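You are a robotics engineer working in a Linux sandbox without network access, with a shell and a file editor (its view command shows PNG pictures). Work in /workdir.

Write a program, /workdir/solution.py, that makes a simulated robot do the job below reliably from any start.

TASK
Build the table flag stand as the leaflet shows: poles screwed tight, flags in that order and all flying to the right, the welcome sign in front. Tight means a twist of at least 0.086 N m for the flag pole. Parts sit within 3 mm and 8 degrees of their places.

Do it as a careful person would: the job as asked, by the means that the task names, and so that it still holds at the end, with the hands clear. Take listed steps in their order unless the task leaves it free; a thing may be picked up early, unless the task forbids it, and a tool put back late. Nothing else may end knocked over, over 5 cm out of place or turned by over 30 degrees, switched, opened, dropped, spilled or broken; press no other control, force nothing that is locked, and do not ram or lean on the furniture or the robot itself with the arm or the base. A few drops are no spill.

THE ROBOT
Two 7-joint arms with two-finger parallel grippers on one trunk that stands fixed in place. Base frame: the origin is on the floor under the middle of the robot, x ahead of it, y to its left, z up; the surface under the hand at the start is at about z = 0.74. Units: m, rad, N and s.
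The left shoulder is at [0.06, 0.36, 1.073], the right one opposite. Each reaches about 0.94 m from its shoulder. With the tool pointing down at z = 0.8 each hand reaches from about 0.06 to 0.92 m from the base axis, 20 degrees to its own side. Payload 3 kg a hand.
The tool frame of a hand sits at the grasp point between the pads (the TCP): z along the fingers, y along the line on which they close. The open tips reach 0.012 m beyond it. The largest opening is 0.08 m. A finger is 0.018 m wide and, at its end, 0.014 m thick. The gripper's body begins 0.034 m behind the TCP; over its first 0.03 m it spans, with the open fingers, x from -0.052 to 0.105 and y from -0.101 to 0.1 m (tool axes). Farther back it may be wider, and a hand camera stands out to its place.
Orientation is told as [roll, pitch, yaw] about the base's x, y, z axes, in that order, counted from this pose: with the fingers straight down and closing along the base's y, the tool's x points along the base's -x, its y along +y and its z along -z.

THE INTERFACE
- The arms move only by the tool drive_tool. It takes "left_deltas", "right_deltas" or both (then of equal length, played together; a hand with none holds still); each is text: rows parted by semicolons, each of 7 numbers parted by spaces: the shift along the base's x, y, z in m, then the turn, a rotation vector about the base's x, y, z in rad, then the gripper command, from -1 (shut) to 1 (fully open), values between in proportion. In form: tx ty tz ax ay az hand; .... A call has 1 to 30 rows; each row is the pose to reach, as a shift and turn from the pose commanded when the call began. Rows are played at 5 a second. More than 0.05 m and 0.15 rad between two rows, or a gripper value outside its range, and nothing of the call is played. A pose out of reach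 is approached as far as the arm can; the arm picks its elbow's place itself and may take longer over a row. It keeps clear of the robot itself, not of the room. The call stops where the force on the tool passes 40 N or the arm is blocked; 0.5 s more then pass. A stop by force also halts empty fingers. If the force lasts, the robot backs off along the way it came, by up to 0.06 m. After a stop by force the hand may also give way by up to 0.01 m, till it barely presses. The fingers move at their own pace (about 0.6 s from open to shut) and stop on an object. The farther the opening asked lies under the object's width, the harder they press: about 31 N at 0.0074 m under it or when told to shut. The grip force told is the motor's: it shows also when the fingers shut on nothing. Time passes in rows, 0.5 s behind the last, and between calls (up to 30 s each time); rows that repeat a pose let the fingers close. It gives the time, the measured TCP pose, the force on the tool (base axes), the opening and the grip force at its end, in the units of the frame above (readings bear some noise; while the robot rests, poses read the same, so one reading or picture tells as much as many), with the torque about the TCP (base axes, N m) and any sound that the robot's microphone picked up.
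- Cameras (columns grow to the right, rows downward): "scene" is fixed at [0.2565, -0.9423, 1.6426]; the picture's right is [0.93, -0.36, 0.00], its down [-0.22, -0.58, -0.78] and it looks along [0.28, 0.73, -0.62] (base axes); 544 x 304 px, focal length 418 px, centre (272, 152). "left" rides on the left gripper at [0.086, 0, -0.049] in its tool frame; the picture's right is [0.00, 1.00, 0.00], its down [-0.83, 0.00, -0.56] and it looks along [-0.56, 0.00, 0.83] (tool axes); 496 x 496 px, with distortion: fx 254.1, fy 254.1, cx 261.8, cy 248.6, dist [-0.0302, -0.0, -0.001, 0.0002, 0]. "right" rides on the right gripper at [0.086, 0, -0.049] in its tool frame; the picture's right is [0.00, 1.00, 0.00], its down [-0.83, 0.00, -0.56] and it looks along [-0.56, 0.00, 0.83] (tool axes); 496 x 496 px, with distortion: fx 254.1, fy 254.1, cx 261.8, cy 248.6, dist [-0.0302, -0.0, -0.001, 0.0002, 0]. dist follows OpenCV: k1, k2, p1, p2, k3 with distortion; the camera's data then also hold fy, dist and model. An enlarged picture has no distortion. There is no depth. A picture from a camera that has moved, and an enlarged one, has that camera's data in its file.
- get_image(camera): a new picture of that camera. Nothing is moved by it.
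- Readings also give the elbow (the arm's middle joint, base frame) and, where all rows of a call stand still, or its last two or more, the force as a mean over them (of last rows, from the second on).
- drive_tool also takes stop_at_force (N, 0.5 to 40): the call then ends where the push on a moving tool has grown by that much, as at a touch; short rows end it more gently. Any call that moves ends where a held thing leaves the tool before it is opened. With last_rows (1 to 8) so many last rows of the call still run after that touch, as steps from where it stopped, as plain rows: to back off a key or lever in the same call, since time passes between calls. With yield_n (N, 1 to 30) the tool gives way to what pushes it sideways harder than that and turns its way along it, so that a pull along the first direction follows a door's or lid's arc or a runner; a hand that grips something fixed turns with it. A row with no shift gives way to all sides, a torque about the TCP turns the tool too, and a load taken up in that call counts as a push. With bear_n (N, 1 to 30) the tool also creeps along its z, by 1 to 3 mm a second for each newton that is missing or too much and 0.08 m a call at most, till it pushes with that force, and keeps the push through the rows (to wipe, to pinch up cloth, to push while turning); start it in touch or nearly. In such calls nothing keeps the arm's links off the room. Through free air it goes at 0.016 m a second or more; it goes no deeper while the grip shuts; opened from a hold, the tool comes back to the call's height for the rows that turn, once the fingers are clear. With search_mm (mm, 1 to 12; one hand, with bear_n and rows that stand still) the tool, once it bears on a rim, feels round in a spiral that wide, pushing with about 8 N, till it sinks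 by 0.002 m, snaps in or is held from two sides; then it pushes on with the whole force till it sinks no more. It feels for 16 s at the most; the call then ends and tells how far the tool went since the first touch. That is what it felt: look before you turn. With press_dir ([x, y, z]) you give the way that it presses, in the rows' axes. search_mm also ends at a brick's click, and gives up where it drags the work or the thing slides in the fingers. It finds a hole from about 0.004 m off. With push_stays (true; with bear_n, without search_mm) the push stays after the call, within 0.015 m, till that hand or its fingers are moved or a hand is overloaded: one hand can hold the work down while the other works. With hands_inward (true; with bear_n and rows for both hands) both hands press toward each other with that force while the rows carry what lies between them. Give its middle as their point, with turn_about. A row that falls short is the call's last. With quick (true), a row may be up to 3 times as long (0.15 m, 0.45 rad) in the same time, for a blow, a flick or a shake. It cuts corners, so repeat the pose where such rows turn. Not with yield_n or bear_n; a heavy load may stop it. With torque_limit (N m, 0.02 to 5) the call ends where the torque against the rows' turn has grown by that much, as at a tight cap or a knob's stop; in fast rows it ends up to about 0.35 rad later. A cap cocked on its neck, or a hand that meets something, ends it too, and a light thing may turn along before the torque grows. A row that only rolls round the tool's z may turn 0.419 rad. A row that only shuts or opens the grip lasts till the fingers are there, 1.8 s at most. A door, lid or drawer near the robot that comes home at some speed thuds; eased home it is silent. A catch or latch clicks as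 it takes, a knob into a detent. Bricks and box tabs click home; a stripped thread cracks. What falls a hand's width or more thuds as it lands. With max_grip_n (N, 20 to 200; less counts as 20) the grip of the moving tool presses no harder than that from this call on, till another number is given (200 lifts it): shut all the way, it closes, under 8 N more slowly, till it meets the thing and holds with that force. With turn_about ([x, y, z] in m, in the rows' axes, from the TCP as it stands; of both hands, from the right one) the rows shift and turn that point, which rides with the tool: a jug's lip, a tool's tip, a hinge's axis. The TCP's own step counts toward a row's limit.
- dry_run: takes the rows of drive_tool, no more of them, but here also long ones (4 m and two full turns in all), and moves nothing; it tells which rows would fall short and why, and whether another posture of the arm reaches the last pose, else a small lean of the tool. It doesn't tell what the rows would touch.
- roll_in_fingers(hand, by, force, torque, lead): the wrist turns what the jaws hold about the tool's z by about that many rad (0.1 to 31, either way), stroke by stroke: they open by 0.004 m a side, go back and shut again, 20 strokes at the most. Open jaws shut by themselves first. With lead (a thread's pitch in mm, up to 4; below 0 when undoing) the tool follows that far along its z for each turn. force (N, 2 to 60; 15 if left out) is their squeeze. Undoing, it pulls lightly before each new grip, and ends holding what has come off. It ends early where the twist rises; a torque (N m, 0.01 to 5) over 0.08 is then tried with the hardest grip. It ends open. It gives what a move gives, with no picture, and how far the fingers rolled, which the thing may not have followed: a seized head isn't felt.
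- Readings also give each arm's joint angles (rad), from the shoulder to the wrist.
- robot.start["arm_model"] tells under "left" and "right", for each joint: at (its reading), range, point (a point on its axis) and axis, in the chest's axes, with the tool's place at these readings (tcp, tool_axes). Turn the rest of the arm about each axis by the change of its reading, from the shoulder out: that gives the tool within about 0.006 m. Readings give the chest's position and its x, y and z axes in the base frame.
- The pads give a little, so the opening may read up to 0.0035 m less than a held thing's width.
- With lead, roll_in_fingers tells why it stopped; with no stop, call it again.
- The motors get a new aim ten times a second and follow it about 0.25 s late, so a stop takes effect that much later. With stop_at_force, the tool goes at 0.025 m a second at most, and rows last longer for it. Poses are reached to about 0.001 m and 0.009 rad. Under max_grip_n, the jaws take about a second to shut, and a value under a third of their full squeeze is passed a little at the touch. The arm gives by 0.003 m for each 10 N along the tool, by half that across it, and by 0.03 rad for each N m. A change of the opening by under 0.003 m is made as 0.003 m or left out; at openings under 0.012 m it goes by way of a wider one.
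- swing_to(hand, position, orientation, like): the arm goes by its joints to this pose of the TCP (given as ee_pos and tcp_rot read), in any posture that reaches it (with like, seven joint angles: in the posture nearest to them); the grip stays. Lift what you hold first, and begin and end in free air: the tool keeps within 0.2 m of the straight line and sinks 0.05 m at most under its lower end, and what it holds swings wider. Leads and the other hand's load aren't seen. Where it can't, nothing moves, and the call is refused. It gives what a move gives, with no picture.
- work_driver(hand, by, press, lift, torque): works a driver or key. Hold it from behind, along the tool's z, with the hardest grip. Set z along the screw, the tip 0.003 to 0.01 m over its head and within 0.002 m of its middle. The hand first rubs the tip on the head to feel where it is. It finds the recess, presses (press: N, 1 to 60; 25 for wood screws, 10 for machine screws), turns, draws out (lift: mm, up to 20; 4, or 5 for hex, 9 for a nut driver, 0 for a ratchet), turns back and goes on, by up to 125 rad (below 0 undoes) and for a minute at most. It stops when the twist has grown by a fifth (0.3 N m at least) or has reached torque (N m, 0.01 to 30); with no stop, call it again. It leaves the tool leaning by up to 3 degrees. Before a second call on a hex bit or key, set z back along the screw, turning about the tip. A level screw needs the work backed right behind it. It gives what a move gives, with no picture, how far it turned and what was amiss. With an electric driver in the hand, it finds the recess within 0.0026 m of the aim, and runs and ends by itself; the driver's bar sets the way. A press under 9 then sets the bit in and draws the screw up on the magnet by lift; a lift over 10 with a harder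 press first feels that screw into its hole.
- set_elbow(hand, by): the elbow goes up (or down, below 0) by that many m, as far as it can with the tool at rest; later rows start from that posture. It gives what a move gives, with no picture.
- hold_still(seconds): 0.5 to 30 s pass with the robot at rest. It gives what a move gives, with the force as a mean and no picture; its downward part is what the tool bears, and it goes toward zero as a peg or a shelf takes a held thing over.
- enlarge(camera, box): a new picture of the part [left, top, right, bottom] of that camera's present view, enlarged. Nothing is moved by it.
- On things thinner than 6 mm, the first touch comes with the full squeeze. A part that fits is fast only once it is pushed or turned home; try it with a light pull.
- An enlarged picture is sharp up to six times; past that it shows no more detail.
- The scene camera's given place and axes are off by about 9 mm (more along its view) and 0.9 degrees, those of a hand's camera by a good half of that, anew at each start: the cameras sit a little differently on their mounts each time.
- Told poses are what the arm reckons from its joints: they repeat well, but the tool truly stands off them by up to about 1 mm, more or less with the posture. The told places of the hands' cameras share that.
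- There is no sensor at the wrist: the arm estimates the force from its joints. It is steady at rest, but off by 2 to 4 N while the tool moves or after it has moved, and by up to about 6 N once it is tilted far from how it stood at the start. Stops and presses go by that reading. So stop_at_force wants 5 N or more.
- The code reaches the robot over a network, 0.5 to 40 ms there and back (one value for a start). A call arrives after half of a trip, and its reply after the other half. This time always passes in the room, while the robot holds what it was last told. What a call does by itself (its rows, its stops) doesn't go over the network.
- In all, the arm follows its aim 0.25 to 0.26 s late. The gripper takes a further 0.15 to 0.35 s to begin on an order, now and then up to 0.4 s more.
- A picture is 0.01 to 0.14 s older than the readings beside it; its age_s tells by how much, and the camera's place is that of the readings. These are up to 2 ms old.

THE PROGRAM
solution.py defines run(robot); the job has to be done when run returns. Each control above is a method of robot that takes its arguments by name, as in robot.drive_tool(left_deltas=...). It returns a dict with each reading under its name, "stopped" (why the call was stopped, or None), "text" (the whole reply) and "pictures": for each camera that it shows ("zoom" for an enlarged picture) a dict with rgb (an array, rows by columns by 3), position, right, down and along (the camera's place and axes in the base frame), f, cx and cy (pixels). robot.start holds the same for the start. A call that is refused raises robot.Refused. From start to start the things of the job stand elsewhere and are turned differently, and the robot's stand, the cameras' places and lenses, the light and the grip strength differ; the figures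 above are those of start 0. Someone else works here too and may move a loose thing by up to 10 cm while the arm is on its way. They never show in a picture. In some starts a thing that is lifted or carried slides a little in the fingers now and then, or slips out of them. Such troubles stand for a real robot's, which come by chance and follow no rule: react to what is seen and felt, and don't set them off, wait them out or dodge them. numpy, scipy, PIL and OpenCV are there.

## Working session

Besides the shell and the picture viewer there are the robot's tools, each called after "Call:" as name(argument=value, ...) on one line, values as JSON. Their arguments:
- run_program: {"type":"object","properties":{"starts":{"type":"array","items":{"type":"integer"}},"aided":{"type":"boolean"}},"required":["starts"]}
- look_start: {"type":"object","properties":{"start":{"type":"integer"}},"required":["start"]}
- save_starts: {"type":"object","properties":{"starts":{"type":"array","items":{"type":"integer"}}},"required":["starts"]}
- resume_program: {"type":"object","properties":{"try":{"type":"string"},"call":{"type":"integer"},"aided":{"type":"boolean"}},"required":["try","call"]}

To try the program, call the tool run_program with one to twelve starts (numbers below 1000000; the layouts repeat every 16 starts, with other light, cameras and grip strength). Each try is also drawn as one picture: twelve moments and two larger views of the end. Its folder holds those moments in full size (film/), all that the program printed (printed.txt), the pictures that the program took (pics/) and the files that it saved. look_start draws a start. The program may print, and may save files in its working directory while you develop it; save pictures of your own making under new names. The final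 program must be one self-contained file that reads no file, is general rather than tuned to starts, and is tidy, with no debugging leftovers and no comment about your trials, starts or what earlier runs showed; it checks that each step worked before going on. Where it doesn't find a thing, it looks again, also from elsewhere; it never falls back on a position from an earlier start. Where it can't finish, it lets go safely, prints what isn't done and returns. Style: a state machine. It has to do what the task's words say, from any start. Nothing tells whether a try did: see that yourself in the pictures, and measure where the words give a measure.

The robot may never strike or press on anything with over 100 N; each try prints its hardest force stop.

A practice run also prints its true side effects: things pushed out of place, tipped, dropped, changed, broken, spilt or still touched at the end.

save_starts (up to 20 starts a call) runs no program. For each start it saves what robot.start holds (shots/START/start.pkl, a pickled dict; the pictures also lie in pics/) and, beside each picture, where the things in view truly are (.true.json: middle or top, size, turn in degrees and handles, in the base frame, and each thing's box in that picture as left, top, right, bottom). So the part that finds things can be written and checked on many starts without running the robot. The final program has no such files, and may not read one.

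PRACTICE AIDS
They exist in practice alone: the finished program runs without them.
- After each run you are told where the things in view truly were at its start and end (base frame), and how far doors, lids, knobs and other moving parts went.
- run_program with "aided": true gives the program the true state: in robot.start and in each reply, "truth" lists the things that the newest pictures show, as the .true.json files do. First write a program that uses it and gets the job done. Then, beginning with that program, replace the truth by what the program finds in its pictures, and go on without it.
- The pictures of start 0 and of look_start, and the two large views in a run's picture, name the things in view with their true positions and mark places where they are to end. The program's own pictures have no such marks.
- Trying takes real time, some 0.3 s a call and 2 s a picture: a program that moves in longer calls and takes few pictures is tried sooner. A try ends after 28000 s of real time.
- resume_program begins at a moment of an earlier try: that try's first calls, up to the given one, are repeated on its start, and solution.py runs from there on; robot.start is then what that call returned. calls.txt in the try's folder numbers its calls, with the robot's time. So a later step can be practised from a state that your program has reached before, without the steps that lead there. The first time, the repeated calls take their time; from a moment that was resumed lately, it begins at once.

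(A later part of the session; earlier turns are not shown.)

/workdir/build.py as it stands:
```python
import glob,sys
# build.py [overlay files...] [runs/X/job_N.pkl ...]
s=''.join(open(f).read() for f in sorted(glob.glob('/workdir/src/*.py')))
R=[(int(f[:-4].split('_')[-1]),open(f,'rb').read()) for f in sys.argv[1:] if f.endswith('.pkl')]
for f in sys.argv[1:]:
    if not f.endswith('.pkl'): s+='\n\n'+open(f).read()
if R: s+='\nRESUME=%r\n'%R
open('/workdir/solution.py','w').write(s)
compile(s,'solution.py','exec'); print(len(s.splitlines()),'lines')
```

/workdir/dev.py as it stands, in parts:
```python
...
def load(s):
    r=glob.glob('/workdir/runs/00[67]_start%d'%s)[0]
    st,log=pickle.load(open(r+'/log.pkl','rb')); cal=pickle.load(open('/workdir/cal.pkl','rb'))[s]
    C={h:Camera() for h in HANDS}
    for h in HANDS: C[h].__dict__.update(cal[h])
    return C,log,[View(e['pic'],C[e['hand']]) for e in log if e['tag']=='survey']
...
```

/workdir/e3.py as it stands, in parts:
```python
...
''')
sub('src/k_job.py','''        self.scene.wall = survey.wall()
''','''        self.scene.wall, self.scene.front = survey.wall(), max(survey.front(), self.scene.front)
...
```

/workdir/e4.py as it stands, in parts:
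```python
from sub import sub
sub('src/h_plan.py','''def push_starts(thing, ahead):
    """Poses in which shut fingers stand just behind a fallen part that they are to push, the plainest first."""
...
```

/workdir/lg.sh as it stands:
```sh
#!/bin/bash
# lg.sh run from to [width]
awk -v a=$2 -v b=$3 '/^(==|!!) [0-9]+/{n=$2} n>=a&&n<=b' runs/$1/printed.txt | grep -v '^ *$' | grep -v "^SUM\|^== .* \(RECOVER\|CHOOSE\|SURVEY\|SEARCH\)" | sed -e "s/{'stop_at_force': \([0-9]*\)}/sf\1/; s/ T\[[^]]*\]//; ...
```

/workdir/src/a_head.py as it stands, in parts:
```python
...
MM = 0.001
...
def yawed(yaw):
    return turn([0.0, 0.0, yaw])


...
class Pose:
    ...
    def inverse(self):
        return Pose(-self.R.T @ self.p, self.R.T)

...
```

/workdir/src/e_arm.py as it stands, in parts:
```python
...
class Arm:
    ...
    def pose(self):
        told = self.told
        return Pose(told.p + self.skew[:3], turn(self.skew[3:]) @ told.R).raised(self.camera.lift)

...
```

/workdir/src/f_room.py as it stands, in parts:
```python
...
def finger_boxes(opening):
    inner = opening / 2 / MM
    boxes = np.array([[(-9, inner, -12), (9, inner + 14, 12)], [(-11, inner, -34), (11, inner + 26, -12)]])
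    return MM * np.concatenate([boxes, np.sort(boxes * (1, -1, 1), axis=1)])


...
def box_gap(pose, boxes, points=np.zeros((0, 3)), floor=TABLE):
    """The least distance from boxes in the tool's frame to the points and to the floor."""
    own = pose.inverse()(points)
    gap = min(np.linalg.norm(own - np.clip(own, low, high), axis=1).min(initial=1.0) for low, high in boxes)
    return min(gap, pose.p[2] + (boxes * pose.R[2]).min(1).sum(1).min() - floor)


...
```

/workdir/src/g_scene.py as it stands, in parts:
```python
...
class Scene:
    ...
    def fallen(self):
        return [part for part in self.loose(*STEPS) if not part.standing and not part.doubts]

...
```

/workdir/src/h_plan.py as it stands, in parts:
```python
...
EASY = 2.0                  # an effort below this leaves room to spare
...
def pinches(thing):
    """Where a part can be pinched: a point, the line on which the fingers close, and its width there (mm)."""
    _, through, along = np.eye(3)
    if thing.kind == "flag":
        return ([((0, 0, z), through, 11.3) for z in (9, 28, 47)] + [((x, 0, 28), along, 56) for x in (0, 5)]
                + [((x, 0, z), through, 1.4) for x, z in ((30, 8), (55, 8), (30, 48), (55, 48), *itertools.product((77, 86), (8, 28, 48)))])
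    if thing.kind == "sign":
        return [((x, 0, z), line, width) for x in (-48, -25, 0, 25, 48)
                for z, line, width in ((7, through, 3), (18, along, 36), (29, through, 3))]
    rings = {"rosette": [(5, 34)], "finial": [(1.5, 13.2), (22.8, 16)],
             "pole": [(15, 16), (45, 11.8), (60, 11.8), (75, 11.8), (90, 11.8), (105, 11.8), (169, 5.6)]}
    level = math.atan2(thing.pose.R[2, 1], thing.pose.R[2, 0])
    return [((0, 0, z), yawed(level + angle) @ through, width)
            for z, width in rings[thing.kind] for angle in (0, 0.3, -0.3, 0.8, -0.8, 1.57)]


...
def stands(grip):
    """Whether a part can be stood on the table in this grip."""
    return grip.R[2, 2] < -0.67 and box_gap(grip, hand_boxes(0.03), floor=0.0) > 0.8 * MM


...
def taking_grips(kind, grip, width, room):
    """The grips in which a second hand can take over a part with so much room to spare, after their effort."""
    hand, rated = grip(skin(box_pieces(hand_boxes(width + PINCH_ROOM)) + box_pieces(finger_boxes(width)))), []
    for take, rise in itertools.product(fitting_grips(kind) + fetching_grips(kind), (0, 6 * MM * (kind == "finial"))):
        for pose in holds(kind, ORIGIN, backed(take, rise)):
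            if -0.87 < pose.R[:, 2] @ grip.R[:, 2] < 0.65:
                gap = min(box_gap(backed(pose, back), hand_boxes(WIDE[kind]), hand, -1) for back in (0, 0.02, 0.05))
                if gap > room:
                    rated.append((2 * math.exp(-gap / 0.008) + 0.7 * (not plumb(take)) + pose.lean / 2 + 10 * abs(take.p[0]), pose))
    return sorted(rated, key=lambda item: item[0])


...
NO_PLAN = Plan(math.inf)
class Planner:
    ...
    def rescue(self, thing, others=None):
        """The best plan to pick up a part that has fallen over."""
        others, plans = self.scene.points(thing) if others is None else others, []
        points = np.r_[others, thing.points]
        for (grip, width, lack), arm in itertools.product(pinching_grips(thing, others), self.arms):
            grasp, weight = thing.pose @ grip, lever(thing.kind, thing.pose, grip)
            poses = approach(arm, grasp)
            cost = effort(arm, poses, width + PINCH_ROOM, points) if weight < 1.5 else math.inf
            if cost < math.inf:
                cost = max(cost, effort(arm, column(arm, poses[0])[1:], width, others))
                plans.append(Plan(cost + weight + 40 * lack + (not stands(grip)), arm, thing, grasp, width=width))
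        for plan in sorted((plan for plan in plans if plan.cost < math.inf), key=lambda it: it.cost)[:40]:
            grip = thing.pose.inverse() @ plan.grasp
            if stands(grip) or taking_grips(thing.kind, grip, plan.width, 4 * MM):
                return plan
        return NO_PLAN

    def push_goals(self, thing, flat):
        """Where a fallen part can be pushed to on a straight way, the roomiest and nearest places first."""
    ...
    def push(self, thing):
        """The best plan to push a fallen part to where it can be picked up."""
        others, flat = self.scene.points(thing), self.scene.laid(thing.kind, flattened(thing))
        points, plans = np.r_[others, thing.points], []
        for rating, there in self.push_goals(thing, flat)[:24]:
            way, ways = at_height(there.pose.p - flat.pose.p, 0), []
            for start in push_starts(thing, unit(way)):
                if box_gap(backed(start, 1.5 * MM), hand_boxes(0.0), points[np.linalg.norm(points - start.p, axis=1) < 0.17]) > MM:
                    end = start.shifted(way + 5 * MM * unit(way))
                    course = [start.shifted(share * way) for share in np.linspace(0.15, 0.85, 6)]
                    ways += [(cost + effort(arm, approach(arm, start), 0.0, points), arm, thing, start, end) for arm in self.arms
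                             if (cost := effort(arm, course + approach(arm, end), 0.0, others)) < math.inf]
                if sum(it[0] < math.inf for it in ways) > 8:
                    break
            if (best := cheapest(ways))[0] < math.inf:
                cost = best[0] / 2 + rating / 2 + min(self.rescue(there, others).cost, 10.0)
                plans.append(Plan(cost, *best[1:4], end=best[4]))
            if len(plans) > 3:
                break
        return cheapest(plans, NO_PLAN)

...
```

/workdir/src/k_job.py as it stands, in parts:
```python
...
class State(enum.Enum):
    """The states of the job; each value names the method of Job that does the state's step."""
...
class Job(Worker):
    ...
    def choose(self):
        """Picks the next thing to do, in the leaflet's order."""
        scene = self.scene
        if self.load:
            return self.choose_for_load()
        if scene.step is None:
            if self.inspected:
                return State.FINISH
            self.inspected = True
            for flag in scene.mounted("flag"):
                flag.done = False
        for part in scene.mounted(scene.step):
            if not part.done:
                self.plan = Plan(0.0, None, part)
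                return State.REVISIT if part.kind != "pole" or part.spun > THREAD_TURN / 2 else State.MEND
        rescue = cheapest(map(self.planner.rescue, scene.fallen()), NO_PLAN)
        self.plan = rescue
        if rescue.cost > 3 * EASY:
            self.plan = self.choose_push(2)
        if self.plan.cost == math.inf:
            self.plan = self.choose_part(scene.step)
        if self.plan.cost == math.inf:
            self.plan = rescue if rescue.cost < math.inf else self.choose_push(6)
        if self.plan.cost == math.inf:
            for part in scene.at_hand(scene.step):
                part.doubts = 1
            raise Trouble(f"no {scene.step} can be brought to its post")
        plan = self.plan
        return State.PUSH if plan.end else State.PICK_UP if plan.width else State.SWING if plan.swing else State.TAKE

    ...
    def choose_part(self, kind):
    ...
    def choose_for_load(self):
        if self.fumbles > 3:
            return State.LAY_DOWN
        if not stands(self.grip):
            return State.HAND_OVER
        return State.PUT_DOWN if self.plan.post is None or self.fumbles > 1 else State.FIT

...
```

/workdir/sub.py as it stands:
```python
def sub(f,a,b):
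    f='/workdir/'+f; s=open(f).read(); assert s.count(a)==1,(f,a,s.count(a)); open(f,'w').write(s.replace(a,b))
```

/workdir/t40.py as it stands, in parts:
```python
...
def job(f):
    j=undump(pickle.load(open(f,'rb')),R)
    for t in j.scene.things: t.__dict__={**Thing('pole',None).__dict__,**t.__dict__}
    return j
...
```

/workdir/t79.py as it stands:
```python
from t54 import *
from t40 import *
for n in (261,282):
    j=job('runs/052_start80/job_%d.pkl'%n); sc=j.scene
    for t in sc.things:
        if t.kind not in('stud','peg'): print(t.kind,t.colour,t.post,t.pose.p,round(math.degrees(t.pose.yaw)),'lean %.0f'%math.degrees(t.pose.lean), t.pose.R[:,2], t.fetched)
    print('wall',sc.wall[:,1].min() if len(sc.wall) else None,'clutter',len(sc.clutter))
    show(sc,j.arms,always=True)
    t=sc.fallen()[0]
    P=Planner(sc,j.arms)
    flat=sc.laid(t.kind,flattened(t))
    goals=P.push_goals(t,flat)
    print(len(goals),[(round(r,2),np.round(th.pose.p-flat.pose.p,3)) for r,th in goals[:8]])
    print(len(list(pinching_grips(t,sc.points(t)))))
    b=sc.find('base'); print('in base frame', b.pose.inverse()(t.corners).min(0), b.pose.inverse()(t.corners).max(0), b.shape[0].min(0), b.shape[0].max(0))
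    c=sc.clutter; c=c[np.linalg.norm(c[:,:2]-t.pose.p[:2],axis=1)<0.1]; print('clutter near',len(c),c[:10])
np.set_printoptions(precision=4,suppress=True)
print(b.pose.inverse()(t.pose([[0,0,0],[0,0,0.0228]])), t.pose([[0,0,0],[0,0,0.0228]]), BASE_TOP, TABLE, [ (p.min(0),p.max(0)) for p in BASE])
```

```bash
cd /workdir && cp -r src src_bak8 && cat > ed1.py <<'EOF'
from sub import sub
sub('src/h_plan.py','''    return [((0, 0, z), yawed(level + angle) @ through, width)
            for z, width in rings[thing.kind] for angle in (0, 0.3, -0.3, 0.8, -0.8, 1.57)]
''','''    ends = [((0, 0, 15.4), along, 30.8)] if thing.kind == "finial" else []
    return ends + [((0, 0, z), yawed(level + angle) @ through, width)
                   for z, width in rings[thing.kind] for angle in (0, 0.3, -0.3, 0.8, -0.8, 1.57)]
''')
sub('src/h_plan.py','''        for plan in sorted((plan for plan in plans if plan.cost < math.inf), key=lambda it: it.cost)[:40]:
            grip = thing.pose.inverse() @ plan.grasp
            if stands(grip) or taking_grips(thing.kind, grip, plan.width, 4 * MM):
                return plan
        return NO_PLAN
''','''        plans = sorted((plan for plan in plans if plan.cost < math.inf), key=lambda it: it.cost)
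        for plan in plans[:40]:
            grip = thing.pose.inverse() @ plan.grasp
            if stands(grip) or taking_grips(thing.kind, grip, plan.width, 4 * MM):
                return plan
        # In such a grip it can only be laid down again, where it has more room.
        return plans[0]._replace(cost=plans[0].cost + 3 * EASY) if plans else NO_PLAN
''')
sub('src/h_plan.py','self.push_goals(thing, flat)[:24]:','self.push_goals(thing, flat):')
EOF
cat sub.py; python ed1.py; python build.py o_log.py o_r.py; python t79.py | grep -v "^flag\|^pole\|^rosette"
```

```text
def sub(f,a,b):
    f='/workdir/'+f; s=open(f).read(); assert s.count(a)==1,(f,a,s.count(a)); open(f,'w').write(s.replace(a,b))
2861 lines
base None None [0.59 0.05 0.77] -87 lean 0 [0. 0. 1.] False
block None None [0.68 0.36 0.75] -14 lean 0 [0. 0. 1.] False
rack None None [ 0.78 -0.07  0.76] -99 lean 0 [0. 0. 1.] False
sign None None [ 0.73 -0.1   0.75] -99 lean 0 [0. 0. 1.] False
finial None None [ 0.62 -0.33  0.74] 0 lean 0 [0. 0. 1.] False
finial None None [0.44 0.   0.74] 30 lean 0 [-0. -0.  1.] True
finial None None [0.44 0.09 0.74] 90 lean 0 [-0.  0.  1.] True
finial None None [0.66 0.04 0.75] 110 lean 85 [-0.24  0.97  0.09] False
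wall 0.7775000000000001 clutter 4788
finial  [0.65 0.06 0.75] lean 85 cost 2.8 2.4s left [-5.5   5.81 15.4 ] [ 0.69 -0.73  0.  ] w31 tilt 5 False | push 3.2 16.4s left [653.08  22.99 758.39] [ 34.08 120.26   0.  ] tilt 23
65 [(np.float64(-3.0), array([0.07, 0.06, 0.  ])), (np.float64(-2.98), array([ 0.06, -0.  ,  0.  ])), (np.float64(-2.97), array([0.06, 0.01, 0.  ])), (np.float64(-2.88), array([0.08, 0.04, 0.  ])), (np.float64(-2.86), array([0.05, 0.03, 0.  ])), (np.float64(-2.81), array([ 0.06, -0.02,  0.  ])), (np.float64(-2.78), array([0.06, 0.1 , 0.  ])), (np.float64(-2.75), array([0.09, 0.02, 0.  ]))]
6
in base frame [-0.02  0.06 -0.03] [ 0.01  0.08 -0.01] [-0.19 -0.04 -0.03] [0.19 0.04 0.  ]
clutter near 0 []
base None None [0.59 0.05 0.77] -87 lean 0 [0. 0. 1.] False
block None None [0.68 0.36 0.75] -14 lean 0 [0. 0. 1.] False
rack None None [ 0.78 -0.07  0.76] -99 lean 0 [0. 0. 1.] False
sign None None [ 0.44 -0.09  0.74] -135 lean 0 [ 0. -0.  1.] True
finial None None [ 0.62 -0.33  0.74] 0 lean 0 [0. 0. 1.] False
finial None None [0.44 0.   0.74] 30 lean 0 [-0. -0.  1.] True
finial None None [0.44 0.09 0.74] 90 lean 0 [-0.  0.  1.] True
finial None None [0.66 0.04 0.75] 110 lean 85 [-0.24  0.97  0.09] False
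wall 0.7775000000000001 clutter 4788
finial  [0.65 0.06 0.75] lean 85 cost 2.8 1.7s left [-5.5   5.81 15.4 ] [ 0.69 -0.73  0.  ] w31 tilt 5 False | push 3.2 14.1s left [653.08  22.99 758.39] [ 34.08 120.26   0.  ] tilt 23
65 [(np.float64(-3.0), array([0.07, 0.06, 0.  ])), (np.float64(-2.98), array([ 0.06, -0.  ,  0.  ])), (np.float64(-2.97), array([0.06, 0.01, 0.  ])), (np.float64(-2.89), array([ 0.06, -0.02,  0.  ])), (np.float64(-2.88), array([0.08, 0.04, 0.  ])), (np.float64(-2.86), array([0.05, 0.03, 0.  ])), (np.float64(-2.78), array([0.06, 0.1 , 0.  ])), (np.float64(-2.75), array([0.09, 0.02, 0.  ]))]
6
in base frame [-0.02  0.06 -0.03] [ 0.01  0.08 -0.01] [-0.19 -0.04 -0.03] [0.19 0.04 0.  ]
clutter near 0 []
[[ 0.0109  0.0699 -0.0234]
 [-0.0114  0.0657 -0.0213]] [[0.6588 0.0417 0.7466]
 [0.6533 0.0637 0.7487]] 0.77 0.74 [(array([-0.19 , -0.045, -0.03 ]), array([0.19 , 0.045, 0.   ]))]
```

```bash
cd /workdir && cat > ed2.py <<'EOF'
from sub import sub
sub('src/h_plan.py','''                if gap > room:
''','''                if gap > room and box_gap(pose, finger_boxes(0.0), hand, -1) > 0:
''')
sub('src/k_job.py','''        if self.fumbles > 3:
            return State.LAY_DOWN
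        if not stands(self.grip):
            return State.HAND_OVER
''','''        if self.fumbles > 3:
            return State.LAY_DOWN
        if not stands(self.grip):
            return State.HAND_OVER if taking_grips(self.load.kind, self.grip, self.holder.opening, MM) else State.LAY_DOWN
''')
sub('src/k_job.py','''        if self.plan.cost == math.inf:
            self.plan = self.choose_part(scene.step)
''','''        if self.plan.cost == math.inf and scene.step == "pole":     # an erected pole would be in the way
            self.plan = rescue
        if self.plan.cost == math.inf:
            self.plan = self.choose_part(scene.step)
''')
EOF
python t40.py > v/before.txt 2>&1; python ed2.py; python build.py o_log.py o_r.py; python t79.py | grep "cost"; python t40.py > v/after.txt 2>&1; cat v/before.txt; cat v/after.txt; cat t56.py | head -30
```

```text
2863 lines
finial  [0.65 0.06 0.75] lean 85 cost 8.8 14.8s left [-5.5   5.81 15.4 ] [ 0.69 -0.73  0.  ] w31 tilt 5 False | push 4.0 37.4s left [653.15  23.27 755.56] [ 42.26 149.13   0.  ] tilt 23
finial  [0.65 0.06 0.75] lean 85 cost 8.8 14.4s left [-5.5   5.81 15.4 ] [ 0.69 -0.73  0.  ] w31 tilt 5 False | push 4.0 45.7s left [653.15  23.27 755.56] [ 42.26 149.13   0.  ] tilt 23
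040_start1/job_132 sign  [ 0.64 -0.16  0.75] lean 57 cost inf 0.1s Traceback (most recent call last):
  File "/workdir/t40.py", line 19, in <module>
    j=job('runs/%s.pkl'%f); print(f,end=' '); show(j.scene,j.arms)
                                              ~~~~^^^^^^^^^^^^^^^^
  File "/workdir/t40.py", line 15, in show
    d=P.push(t); print('| push %.1f %.1fs'%(d.cost,time.time()-t1),*((d.arm.name,d.grasp.p*1000,(d.end.p-d.grasp.p)*1000,'tilt %.0f'%math.degrees(d.grasp.lean)) if d.arm else ()),end='')
  File "/workdir/src/h_plan.py", line 358, in push
    for rating, there in self.push_goals(thing, flat):
                         ~~~~~~~~~~~~~~~^^^^^^^^^^^^^
  File "/workdir/src/h_plan.py", line 347, in push_goals
    if (middle[0] > scene.front + 0.07 and abs(middle[1]) < 0.5 and max(midway.top, there.top) < flat.top + MM
                    ^^^^^^^^^^^
AttributeError: 'Scene' object has no attribute 'front'
040_start1/job_132 sign  [ 0.64 -0.16  0.75] lean 57 cost inf 0.1s Traceback (most recent call last):
  File "/workdir/t40.py", line 19, in <module>
    j=job('runs/%s.pkl'%f); print(f,end=' '); show(j.scene,j.arms)
                                              ~~~~^^^^^^^^^^^^^^^^
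  File "/workdir/t40.py", line 15, in show
    d=P.push(t); print('| push %.1f %.1fs'%(d.cost,time.time()-t1),*((d.arm.name,d.grasp.p*1000,(d.end.p-d.grasp.p)*1000,'tilt %.0f'%math.degrees(d.grasp.lean)) if d.arm else ()),end='')
  File "/workdir/src/h_plan.py", line 358, in push
    for rating, there in self.push_goals(thing, flat):
                         ~~~~~~~~~~~~~~~^^^^^^^^^^^^^
  File "/workdir/src/h_plan.py", line 347, in push_goals
    if (middle[0] > scene.front + 0.07 and abs(middle[1]) < 0.5 and max(midway.top, there.top) < flat.top + MM
                    ^^^^^^^^^^^
AttributeError: 'Scene' object has no attribute 'front'
from t50 import *
def scenes():
    if not os.path.exists('v/scenes16.pkl'):
        out={}
        for s in range(16):
            fs=sorted(glob.glob('runs/044_start%d/job_0[6-9]?.pkl'%(s+16)))+sorted(glob.glob('runs/040_start%d/job_0[6-9]?.pkl'%s))+sorted(glob.glob('runs/036_start%d/job_0[6-9]?.pkl'%s))
            js=[j for j in map(job,fs) if all(a.camera.calibrated for a in j.arms) and not j.load]
            if js: out[s]=js[0].scene; continue
            C,log,views=load(s); j=Job(R); j.views=views
            for a in j.arms: a.camera=C[a.name]
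            j.find_fixtures(); j.find_small_parts(); j.find_clutter(); out[s]=j.scene
        pickle.dump(dump(out),open('v/scenes16.pkl','wb'))
    return undump(pickle.load(open('v/scenes16.pkl','rb')))
if __name__=='__main__':
    for s,sc in scenes().items():
        b=sc.find('base').pose; print(s,b.p,round(math.degrees(b.yaw)),'rack',sc.find('rack').pose.p,round(math.degrees(sc.find('rack').pose.yaw)),'block',sc.find('block').pose.p)
```

```bash
cd /workdir && python - <<'EOF'
from sub import sub
sub('src/h_plan.py','plans[0].cost + 3 * EASY','plans[0].cost + EASY')
EOF
cat > t80.py <<'EOF'
from t40 import *
import re,sys
from multiprocessing import Pool
def one(a):
    run,n=a
    try: j=job('%s/job_%03d.pkl'%(run,n))
    except Exception as e: return ''
    o=''
    if j.load:
        g=j.grip; t=j.load
        r=taking_grips(t.kind,g,j.holder.opening,MM)
        return '%s %d HAND %s grip %s n%d best %s'%(run,n,t.kind,g.p*1000,len(r),'%.2f'%r[0][0] if r else None)
    P=Planner(j.scene,j.arms)
    for t in j.scene.fallen():
        p=P.rescue(t); g=t.pose.inverse()@p.grasp if p.arm else None
        o+='%s %d %s cost %.1f %s; '%(run,n,t.kind,p.cost,(g.p*1000,round(p.width*1000)) if p.arm else '')
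    return o
A=[]
for run in sorted(glob.glob('runs/05[012]_start*')):
    for m in re.finditer(r'== (\d+) (PICK_UP|HAND_OVER)',open(run+'/printed.txt').read()): A.append((run,int(m[1])))
with Pool(8) as p:
    for o in p.map(one,A): print(o)
EOF
nproc; python t80.py > v/after.txt 2>&1; mv src src_new; cp -r src_bak8 src; python t80.py > v/before.txt 2>&1; rm -r src; mv src_new src; wc -l v/before.txt; diff v/before.txt v/after.txt | cut -c1-200
```

```text
2
44 v/before.txt
30c30
< runs/052_start84 975 HAND finial grip [-3.23  7.39  0.78] n67 best 0.98
---
> runs/052_start84 975 HAND finial grip [-3.23  7.39  0.78] n66 best 0.98
```

```bash
cd /workdir && cat o_r.py build.py; python build.py o_log.py o_r.py runs/052_start80/job_261.pkl; tail -5 solution.py | cut -c1-200; ./lg.sh 052_start90 380 460 200 | head -50
```

```text
STOP=lambda job,e: False
def truth(job,tag):
    o=job.robot._r.get_image(camera='scene'); job.robot.n+=1; T=list(o.get('truth') or [])
    for t in T:
        if t.get('tilt',0)>2: print('   T',t['name'],t['centre'],t.get('yaw'),t.get('tilt'))
def beliefs(job):
    for t in job.scene.things:
        if t.kind not in('stud','peg') and (t.doubts or not t.standing): print('   B',t.kind,t.colour or '',t.post,np.round(t.points.mean(0),3).tolist(),round(math.degrees(t.pose.yaw)),'lean',round(math.degrees(t.pose.lean)),'doubts %d'%t.doubts if t.doubts else '')
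SUM=[]
_cs=Worker.check_seat
def check_seat(s,arm,part):
    h,t=_cs(s,arm,part); print('check',part.kind,part.post,round(h*1000,1),round(math.degrees(t),1)); return h,t
Worker.check_seat=check_seat
_ca=Job.calibrate_arm
def calibrate_arm(s,arm): _ca(s,arm); print('cal',arm.name,arm.camera.mend*1000,round(arm.camera.lift*1000,2))
Job.calibrate_arm=calibrate_arm
_lo=locate
def locate(views,thing,place,known):
    p=_lo(views,thing,place,known); n=LOG[0].n
    pickle.dump(dump((views,thing,place,known)),open('loc_%03d.pkl'%n,'wb')); print('  locate',n,thing.kind,place,p and (p.p,round(math.degrees(p.lean))))
    return p
def save(s): pickle.dump(dump(s),open('job_%03d.pkl'%s.robot.n,'wb'))
def step(s):
    st=s.state; p=s.plan; t0=time.process_time()
    if st not in(State.SEARCH,State.LAY_OUT,State.CHECK) and (st is State.CHOOSE or not os.path.exists('job_%03d.pkl'%s.robot.n)): save(s)
    info=()
    if p.thing and st in(State.TAKE,State.SWING,State.PICK_UP,State.PUSH):
        g=p.thing.pose.inverse()@p.grasp
        info=(p.thing.colour or p.thing.kind,p.post,p.arm.name,'%.1f'%p.cost,g.p*1000,'tilt %.0f'%math.degrees(p.grasp.lean),p.width and 'w%.0f'%(p.width*1000) or '',p.end.p-p.grasp.p if p.end else '')
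    print('== %d %s t%.0f w%.0f'%(s.robot.n,st.name,s.robot.last['clock'],time.time()-T0),*info)
    if st in(State.MEND,State.PICK_UP,State.PUSH,State.HAND_OVER,State.LAY_DOWN): SUM.append('%d %s'%(s.robot.n,st.name))
    try:
        nx=getattr(s,st.value)()
        if st is State.SURVEY: pickle.dump(dump((s.views,s.scene)),open('survey_%03d.pkl'%s.robot.n,'wb'))
        if st is State.SEARCH: beliefs(s)
    except (Trouble,s.robot.Refused) as e:
        where=[f.name for f in traceback.extract_tb(e.__traceback__)][2:]
        print('!! %d %s: %s'%(s.robot.n,st.name,e),where); SUM.append('%d!%s %s: %s'%(s.robot.n,st.name,p.thing and p.thing.kind,'slip' if 'slipped' in str(e) else str(e)[:50]))
        print('   text:',[l for l in s.robot.last['text'].split('\n') if not l.startswith(('left_','right_','chest','clock'))],[s.robot.last[h+'_joint angles'] for h in HANDS])
        s.setbacks+=1
        if st is State.LAY_OUT: pickle.dump(dump((s.views,s.scene)),open('survey_%03d.pkl'%s.robot.n,'wb'))
        if STOP(s,e): s.state=State.RECOVER; save(s); return State.END
        return State.RECOVER
    if time.process_time()-t0>15: print('   cpu %.0f'%(time.process_time()-t0))
    return nx
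Job.step=step
def main(job): job.run()
def run(robot):
    global T0; T0=time.time()
    job=begin(robot)
    try: main(job)
    except Exception: print(traceback.format_exc()); SUM.append('CRASH '+traceback.format_exc()[-300:])
    print('\n'*1+' '*2500); print('SUM',job.robot.n,sum(t.done for t in job.scene.things),'w%.0f'%(time.time()-T0),'; '.join(SUM))
import glob,sys
# build.py [overlay files...] [runs/X/job_N.pkl ...]
s=''.join(open(f).read() for f in sorted(glob.glob('/workdir/src/*.py')))
R=[(int(f[:-4].split('_')[-1]),open(f,'rb').read()) for f in sys.argv[1:] if f.endswith('.pkl')]
for f in sys.argv[1:]:
    if not f.endswith('.pkl'): s+='\n\n'+open(f).read()
if R: s+='\nRESUME=%r\n'%R
open('/workdir/solution.py','w').write(s)
compile(s,'solution.py','exec'); print(len(s.splitlines()),'lines')
2865 lines
    try: main(job)
    except Exception: print(traceback.format_exc()); SUM.append('CRASH '+traceback.format_exc()[-300:])
    print('\n'*1+' '*2500); print('SUM',job.robot.n,sum(t.done for t in job.scene.things),'w%.0f'%(time.time()-T0),'; '.join(SUM))

RESUME=[(261, b'\x80\x04\x95\x1f*\x00\x00\x00\x00\x00\x00}\x94(\x8c\x01@\x94\x8c\x03Job\x94\x8c\x05robot\x94}\x94h\x01h\x03s\x8c\x04arms\x94]\x94(}\x94(h\x01\x8c\x03Arm\x94h\x03}\x94h\x01h\x03s\x8c\x0
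== 389 FIT t882 w1327
  fit_393_50 q0.87 d[  1.54  -0.25 -12.18] r[-4. -9. -0.]
  fit_393_51 q0.94 d[ 0.33  0.8  -0.  ] r[ 0. -0.  0.]
  #397 drive l n8 sf7 p[404.6, -77.9, 971.9] F[1.0, -0.2, -1.7] op5.5 g28 stop8 force on the tool changed  
  #398 drive l n6 {'bear_n': 5} p[405.9, -79.3, 968.5] F[2.6, 0.6, 4.2] op5.3 g28  
  #399 roll_ l n1 {'by': 31, 'force': 30, 'torque': 0.1, 'lead': 1.0} p[404.8, -77.6, 964.8] F[0.4, 0.2, 0.2] op0.0 g21 the grip shut on nothing {'fingers rolled': 4.189, 'strokes': 2}
!! 399 FIT: the pole could not be spun (the grip shut on nothing) ['drive_home', 'spin']
   text: ['fingers rolled: 4.189', 'strokes: 2', 'stopped: the grip shut on nothing'] [[0.298, 0.175, 0.614, 2.19, -0.145, 0.775, -0.634], [-0.672, -0.539, 0.0, 2.473, -0.002, 1.211, -0.668]]
== 427 MEND t951 w1428
  fit_429_52 q0.00 d[-5.15 -2.45 -1.04] r[ 11. -24.  -0.]
!! 429 MEND: a pole is not where it was expected ['reseat', 'grasp', 'sight', 'measure']
   text: ["right joints allow a turn about the tool's z of: [2.967, -2.967]"] [[-0.323, -0.775, -0.009, 2.634, -0.01, 1.283, -0.325], [0.749, -0.216, -0.065, 2.498, -0.019, 0.866, -0.805]]
   B pole  2 [0.405, -0.079, 0.852] -19 lean 0 doubts 1
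== 458 MEND t992 w1486
  fit_460_53 q0.01 d[ 6.53  4.84 -3.17] r[-22.  30.   0.]
!! 460 MEND: a pole is not where it was expected ['reseat', 'grasp', 'sight', 'measure']
   text: ["right joints allow a turn about the tool's z of: [3.491, -2.443]"] [[-0.321, -0.773, -0.012, 2.632, -0.009, 1.283, -0.33], [0.892, -0.216, -0.206, 2.498, -0.065, 0.859, -1.299]]
```

Call:
resume_program(try="052_start80", call=261)

```text
start 80: the program ran to its end; ended at 2170 s after 725 calls; force stops 0; side effects: none; picture: runs/053_start80/film.png
truly, at the start (base frame, m): weighted flag base middle [0.588, 0.049, 0.764], turned -86.0 degrees; rosette middle [0.802, 0.139, 0.744], turned 99.0 degrees; table flag middle [0.893, -0.121, 0.784], turned -98.0 degrees; ball finial middle [0.62, -0.326, 0.755], turned 144.0 degrees; rosette middle [0.727, 0.231, 0.744], turned -109.0 degrees; table flag middle [0.853, -0.116, 0.784], turned -98.0 degrees; ball finial middle [0.691, 0.069, 0.755], turned 54.0 degrees; rosette middle [0.8, 0.243, 0.744], turned -117.0 degrees; table flag middle [0.814, -0.11, 0.784], turned -98.0 degrees; ball finial middle [0.795, 0.073, 0.755], turned -69.0 degrees; rosette middle [0.778, -0.284, 0.744], turned 23.0 degrees; table flag middle [0.774, -0.105, 0.784], turned -98.0 degrees; ball finial middle [0.704, -0.291, 0.755], turned 58.0 degrees; welcome sign middle [0.729, -0.104, 0.764], turned -98.0 degrees; flag pole middle [0.651, 0.404, 0.839], turned 76.0 degrees; flag pole middle [0.718, 0.386, 0.839], turned 76.0 degrees
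truly, at the end (base frame, m): weighted flag base middle [0.588, 0.051, 0.764], turned -86.0 degrees; rosette middle [0.598, 0.002, 0.774], turned 101.0 degrees; table flag middle [0.588, 0.162, 0.921], turned -87.0 degrees; ball finial middle [0.605, -0.097, 0.967], turned -166.0 degrees; rosette middle [0.592, 0.101, 0.774], turned -125.0 degrees; table flag middle [0.595, 0.062, 0.921], turned -86.0 degrees; ball finial middle [0.586, 0.201, 0.967], turned 68.0 degrees; rosette middle [0.586, 0.201, 0.774], turned -114.0 degrees; table flag middle [0.601, -0.038, 0.921], turned -87.0 degrees; ball finial middle [0.599, 0.002, 0.967], turned 14.0 degrees; rosette middle [0.605, -0.097, 0.774], turned 26.0 degrees; table flag middle [0.608, -0.137, 0.921], turned -86.0 degrees; ball finial middle [0.593, 0.101, 0.967], turned 90.0 degrees; welcome sign middle [0.558, 0.05, 0.778], turned -86.0 degrees; flag pole middle [0.605, -0.098, 0.871], turned 30.0 degrees; flag pole middle [0.586, 0.201, 0.871], turned 46.0 degrees
                                                                                                                                                                                                                                                                                                                                                                                                                                                                                                                                                                                                                                                                                                                                                                                                                                                                                                                                                                                                                                                                                                                                                                                                                                                                                                                                                                                                             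                                                                                                                                                                                                                                                                                                                                                                                                                                                                                                                                                                                                                                                                                                                                                                                                                                                                                                                                                                                                                                                             
SUM 986 17 w2499 261 PICK_UP; 272 LAY_DOWN; 314 PICK_UP; 323 HAND_OVER; 839!FIT finial: slip; 882 PICK_UP; 893 HAND_OVER
```

```bash
cd /workdir; ./lg.sh 052_start84 680 760 220 | head -60; echo ------; ./lg.sh 052_start81 690 800 220 | head -70
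```

```text
== 680 TAKE t1650 w2336 yellow 1 right 2.0 [ 0.  0. 47.] tilt 0  
  fit_684_109 q0.94 d[ 0.09  2.94 -0.02] r[-1.  0. -7.]
  fit_684_110 q0.94 d[-0.05  2.93 -0.02] r[-1. -0. 43.]
  fit_684_111 q0.85 d[ 0.24  2.94 -0.  ] r[ -0.  -0. -55.]
  fit_684_112 q0.44 d[-0.22  2.9  -0.02] r[-0. -0. 88.]
  fit_684_113 q0.63 d[ 0.17  2.93 -0.05] r[  1.   0. -79.]
  fit_684_114 q0.38 d[-0.38  2.89 -0.01] r[  0.  -0. -12.]
  fit_684_115 q0.51 d[ 0.38  2.89 -0.03] r[   0.    0. -121.]
  fit_684_116 q0.35 d[-0.51  2.86 -0.01] r[ 0. -0. 22.]
  fit_684_117 q0.45 d[ 0.59  2.84 -0.03] r[  -0.    0. -163.]
  fit_684_118 q0.32 d[-0.62  2.83 -0.01] r[ 0. -0. 41.]
  fit_684_119 q0.33 d[ 0.82  2.76 -0.02] r[  -1.    0. -182.]
  fit_684_120 q0.29 d[-0.74  2.78 -0.01] r[ 0. -0. 47.]
  fit_684_121 q0.29 d[ 0.97  2.75 -0.01] r[  -0.   -0. -177.]
  #686 drive r n8 sf9 p[782.5, -34.3, 803.1] F[0.3, -3.1, 2.2] op23.9 g0  
  fit_691_122 q0.74 d[ 0.18  0.24 -0.49] r[ 6.  2. -8.]
  fit_691_123 q0.48 d[ 0.51  0.92 -3.86] r[  2. -12.  40.]
  fit_691_124 q0.54 d[-1.28  0.09 -0.95] r[  3.  23. -42.]
  fit_691_125 q0.68 d[ 1.04  0.43 -0.98] r[ 10. -21.   3.]
  fit_691_126 q0.35 d[ 2.02  0.88 -3.13] r[  4. -31.  52.]
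  fit_691_127 q0.57 d[ 5.85 -0.09 -0.68] r[   3. -126.  -44.]
  fit_691_128 q0.82 d[ 4.03  0.54 -0.85] r[ 10. -80.  11.]
  fit_691_129 q0.42 d[ 6.88  1.34 -0.76] r[   4. -135.   34.]
  fit_691_130 q0.43 d[ 2.56  0.34 -1.02] r[  9. -52. -42.]
  fit_691_131 q0.80 d[0.29 0.11 5.42] r[ 3. -1. -9.]
  fit_691_132 q0.45 d[0.44 0.93 1.77] r[  3. -11.  41.]
  fit_691_133 q0.56 d[-1.27  0.1   4.97] r[  3.  21. -43.]
  fit_691_134 q0.75 d[2.29 0.31 1.23] r[  8. -48.   7.]
  fit_691_135 q0.37 d[0.06 0.87 1.55] r[ 5. -0. 55.]
  fit_691_136 q0.46 d[-0.32  0.17  5.18] r[  3.   6. -35.]
  fit_691_137 q0.77 d[-1.51  0.55  5.61] r[ 8. 23. 16.]
  fit_691_138 q0.49 d[-2.66  1.25  1.59] r[ 3. 55. 41.]
  fit_691_139 q0.74 d[-3.06  0.34  6.08] r[  7.  60. -36.]
  fit_691_140 q0.84 d[-0.41  0.49  2.22] r[8. 4. 3.]
  fit_691_141 q0.31 d[0.19 1.07 2.06] r[ 2. -7. 42.]
  fit_691_142 q0.52 d[-1.68  0.15  7.27] r[  3.  32. -41.]
  fit_691_143 q0.80 d[-0.95  0.45  2.44] r[ 6. 22. 16.]
  fit_691_144 q0.22 d[-1.34  1.17  1.85] r[ 4. 27. 44.]
  fit_691_145 q0.64 d[-1.37  0.51  2.3 ] r[  9.  31. -39.]
  fit_691_146 q0.79 d[ 3.53  0.61 -0.67] r[  5. -77.  21.]
  fit_691_147 q0.40 d[-3.56  0.94  1.6 ] r[ 5. 74. 58.]
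  fit_691_148 q0.81 d[ 2.74  0.64 -1.79] r[  7. -57. -35.]
== 691 FIT t1669 w2356
  fit_694_149 q0.68 d[-3.61 -0.07  5.01] r[ 8. 72.  6.]
  fit_694_150 q0.70 d[-0.03 -0.29  5.1 ] r[ 2.  2. 57.]
  fit_694_151 q0.38 d[-4.36 -0.23  4.71] r[ 1. 76. -6.]
  fit_694_152 q0.59 d[1.16 0.07 0.39] r[  5. -11.  12.]
  fit_694_153 q0.30 d[-8.91  5.2   3.92] r[ 43. 154.  -2.]
  fit_694_154 q0.41 d[ 0.11 -0.11 -0.1 ] r[ 0.  1. -5.]
  fit_694_155 q0.77 d[-2.18  1.46  3.66] r[14. 36.  8.]
  fit_694_156 q0.40 d[-8.33  4.73  3.02] r[ 36. 142.   6.]
  fit_694_157 q0.43 d[-3.92 -0.28  3.5 ] r[ -5.  67. -15.]
  fit_694_158 q0.60 d[-1.7 -0.   4.5] r[ 7. 33. 11.]
  fit_694_159 q0.32 d[-0.42  6.53 -0.56] r[ 54.  11. -14.]
  fit_694_160 q0.42 d[-2.28 -0.14  4.05] r[  1.  40. -17.]
  fit_694_161 q0.58 d[-1.32  0.12  3.88] r[ 4. 29. 17.]
  fit_694_162 q0.48 d[ 4.78 -0.18  3.94] r[  2. -77.  46.]
  fit_694_163 q0.45 d[-2.42  0.06  3.52] r[ 1. 46. -9.]
  fit_694_164 q0.68 d[-1.13  1.52  3.04] r[10. 19. 12.]
  fit_694_165 q0.30 d[-5.97  5.01  1.53] r[ 36. 101.   5.]
------
== 691 FIT t1625 w2331
  fit_696_285 q0.86 d[-0.68  1.2  -0.06] r[-0. -0.  0.]
  #703 drive r n6 sf8 p[562.7, 149.3, 792.5] F[0.7, 1.0, 0.7] op2.5 g29  
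  fit_704_286 q0.86 d[-0.17 -0.38 -0.03] r[-0. -0. -0.]
  #706 drive r n22 sf15 p[577.5, 150.0, 809.3] F[-0.2, 0.3, 0.8] op14.4 g0  
  #707 drive r n5 sf15 p[577.4, 150.0, 809.4] F[-0.1, 0.3, 0.8] op14.4 g0  
== 708 CHECK t1656 w2366
  fit_709_287 q0.49 d[ 0.56  1.17 -0.03] r[0. 0. 0.]
!! 709 CHECK: a rosette is not where it was expected ['check_seat', 'check_seat', 'sight_slot', 'measure']
   text: ["right joints allow a turn about the tool's z of: [1.396, -4.189]"] [[-0.653, -0.539, -0.021, 2.473, -0.007, 1.21, -0.672], [1.293, 0.716, -0.443, 1.833, -1.381, 0.48, 0.679]]
   B rosette  2 [0.624, 0.101, 0.776] 120 lean 0 doubts 1
== 738 REVISIT t1694 w2407
== 743 CHECK t1709 w2418
  fit_744_288 q0.66 d[ 0.47 -1.97  0.03] r[ 0.  0. -0.]
  fit_744_289 q0.90 d[ 2.27 -0.21 -0.16] r[-65.  -0.   2.]
check sign 4 -0.2 0.1
== 744 REVISIT t1709 w2420
== 749 CHECK t1721 w2430
  fit_752_290 q0.19 d[-0.   -1.42 -0.18] r[ 6. 11. -5.]
  fit_752_291 q0.18 d[ 0.12 -1.45  0.17] r[ 6. 10. 12.]
  fit_752_292 q0.18 d[-0.06 -1.42 -0.13] r[  7.  11. -13.]
  fit_752_293 q0.21 d[ 0.09 -1.5  -0.54] r[ 6. 11. -9.]
  fit_752_294 q0.19 d[-0.08 -1.43  0.17] r[ 6. 10.  0.]
  fit_752_295 q0.22 d[ 0.2  -1.48 -0.18] r[  5.  10. -11.]
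  fit_752_296 q0.18 d[-0.15 -1.41  0.1 ] r[  7.  11. -31.]
  fit_752_297 q0.20 d[ 0.32 -1.48  0.22] r[ 3. 10. 20.]
  fit_752_298 q0.17 d[-0.21 -1.39  0.21] r[ 7. 10.  2.]
  fit_752_299 q0.22 d[ 0.43 -1.45 -3.61] r[ -0.  11. -46.]
  fit_752_300 q0.17 d[-0.27 -1.39  0.25] r[ 7. 10. -4.]
  fit_752_301 q0.26 d[ 0.36 -1.35 -1.03] r[  2.  13. -83.]
  fit_752_302 q0.17 d[-0.38 -1.38  0.29] r[ 7. 10.  2.]
!! 752 CHECK: a flag is not where it was expected ['check_seat', 'check_seat', 'measure']
   text: ["right joints allow a turn about the tool's z of: [1.92, -4.014]"] [[-0.672, -0.539, -0.002, 2.473, -0.002, 1.21, -0.674], [0.709, 0.433, -0.164, 1.648, 0.087, 1.07, 0.241]]
   B flag green 3 [0.642, -0.037, 0.926] -67 lean 0 doubts 1
   B rosette  2 [0.626, 0.102, 0.776] 120 lean 0 doubts 1
== 781 REVISIT t1760 w2471
== 786 CHECK t1774 w2480
  fit_789_303 q0.28 d[-0.02 -1.61 -0.74] r[  5.  10. -13.]
  fit_789_304 q0.28 d[ 0.06 -1.62 -0.76] r[ 4. 10. -1.]
  fit_789_305 q0.26 d[-0.1  -1.61 -0.78] r[5. 9. 1.]
  fit_789_306 q0.30 d[ 0.13 -1.6  -0.74] r[  4.  10. -22.]
  fit_789_307 q0.26 d[-0.19 -1.6  -0.76] r[ 5.  9. -2.]
  fit_789_308 q0.31 d[ 0.19 -1.59 -0.66] r[  3.  11. -27.]
  fit_789_309 q0.26 d[-0.25 -1.61 -0.81] r[ 6.  8. 25.]
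  fit_789_310 q0.33 d[ 0.3  -1.56  1.29] r[  3.   9. -53.]
  fit_789_311 q0.25 d[-0.34 -1.58 -0.74] r[  6.   8. -11.]
  fit_789_312 q0.74 d[ 0.24 -1.61 -1.18] r[  -0.   16. -146.]
  fit_789_313 q0.23 d[-0.42 -1.55 -0.75] r[ 7.  8. 19.]
  fit_789_314 q0.98 d[ 0.35 -1.61 -1.3 ] r[  -0.   20. -101.]
check flag 3 -0.6 0.2
== 789 REVISIT t1776 w2484
== 790 CHECK t1781 w2486
  fit_793_315 q0.98 d[-0.78 -2.19 -0.79] r[ 3. 18. 25.]
check flag 2 -0.3 0.4
== 793 REVISIT t1784 w2491
== 794 CHECK t1787 w2492
  fit_797_316 q0.98 d[-1.38 -2.78  1.01] r[ 0. 18.  1.]
check flag 1 0.2 1.3
== 797 REVISIT t1790 w2497
== 798 CHECK t1794 w2499
  fit_801_317 q0.94 d[-0.2  -2.17  0.22] r[-3. 16.  6.]
  fit_801_318 q0.94 d[-0.06 -2.17  0.13] r[-2. 17. 55.]
  fit_801_319 q0.92 d[-0.31 -2.17  0.22] r[ -3.  16. -43.]
  fit_801_320 q0.39 d[ 0.46 -2.05 -1.15] r[-1.  7. 22.]
  fit_801_321 q0.43 d[-1.76 -2.17  2.38] r[-16. -32. -32.]
  fit_801_322 q0.37 d[ 0.27 -2.05  0.23] r[ -1.  13. -25.]
  fit_801_323 q0.38 d[-0.39 -1.98  0.76] r[ 4. 15. -3.]
  fit_801_324 q0.31 d[ 0.54 -2.02 -1.6 ] r[-2.  9. 11.]
  fit_801_325 q0.31 d[-0.48 -2.    0.26] r[  5.  14. -25.]
  fit_801_326 q0.39 d[ 0.41 -2.02  0.31] r[-4. 14. -5.]
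```

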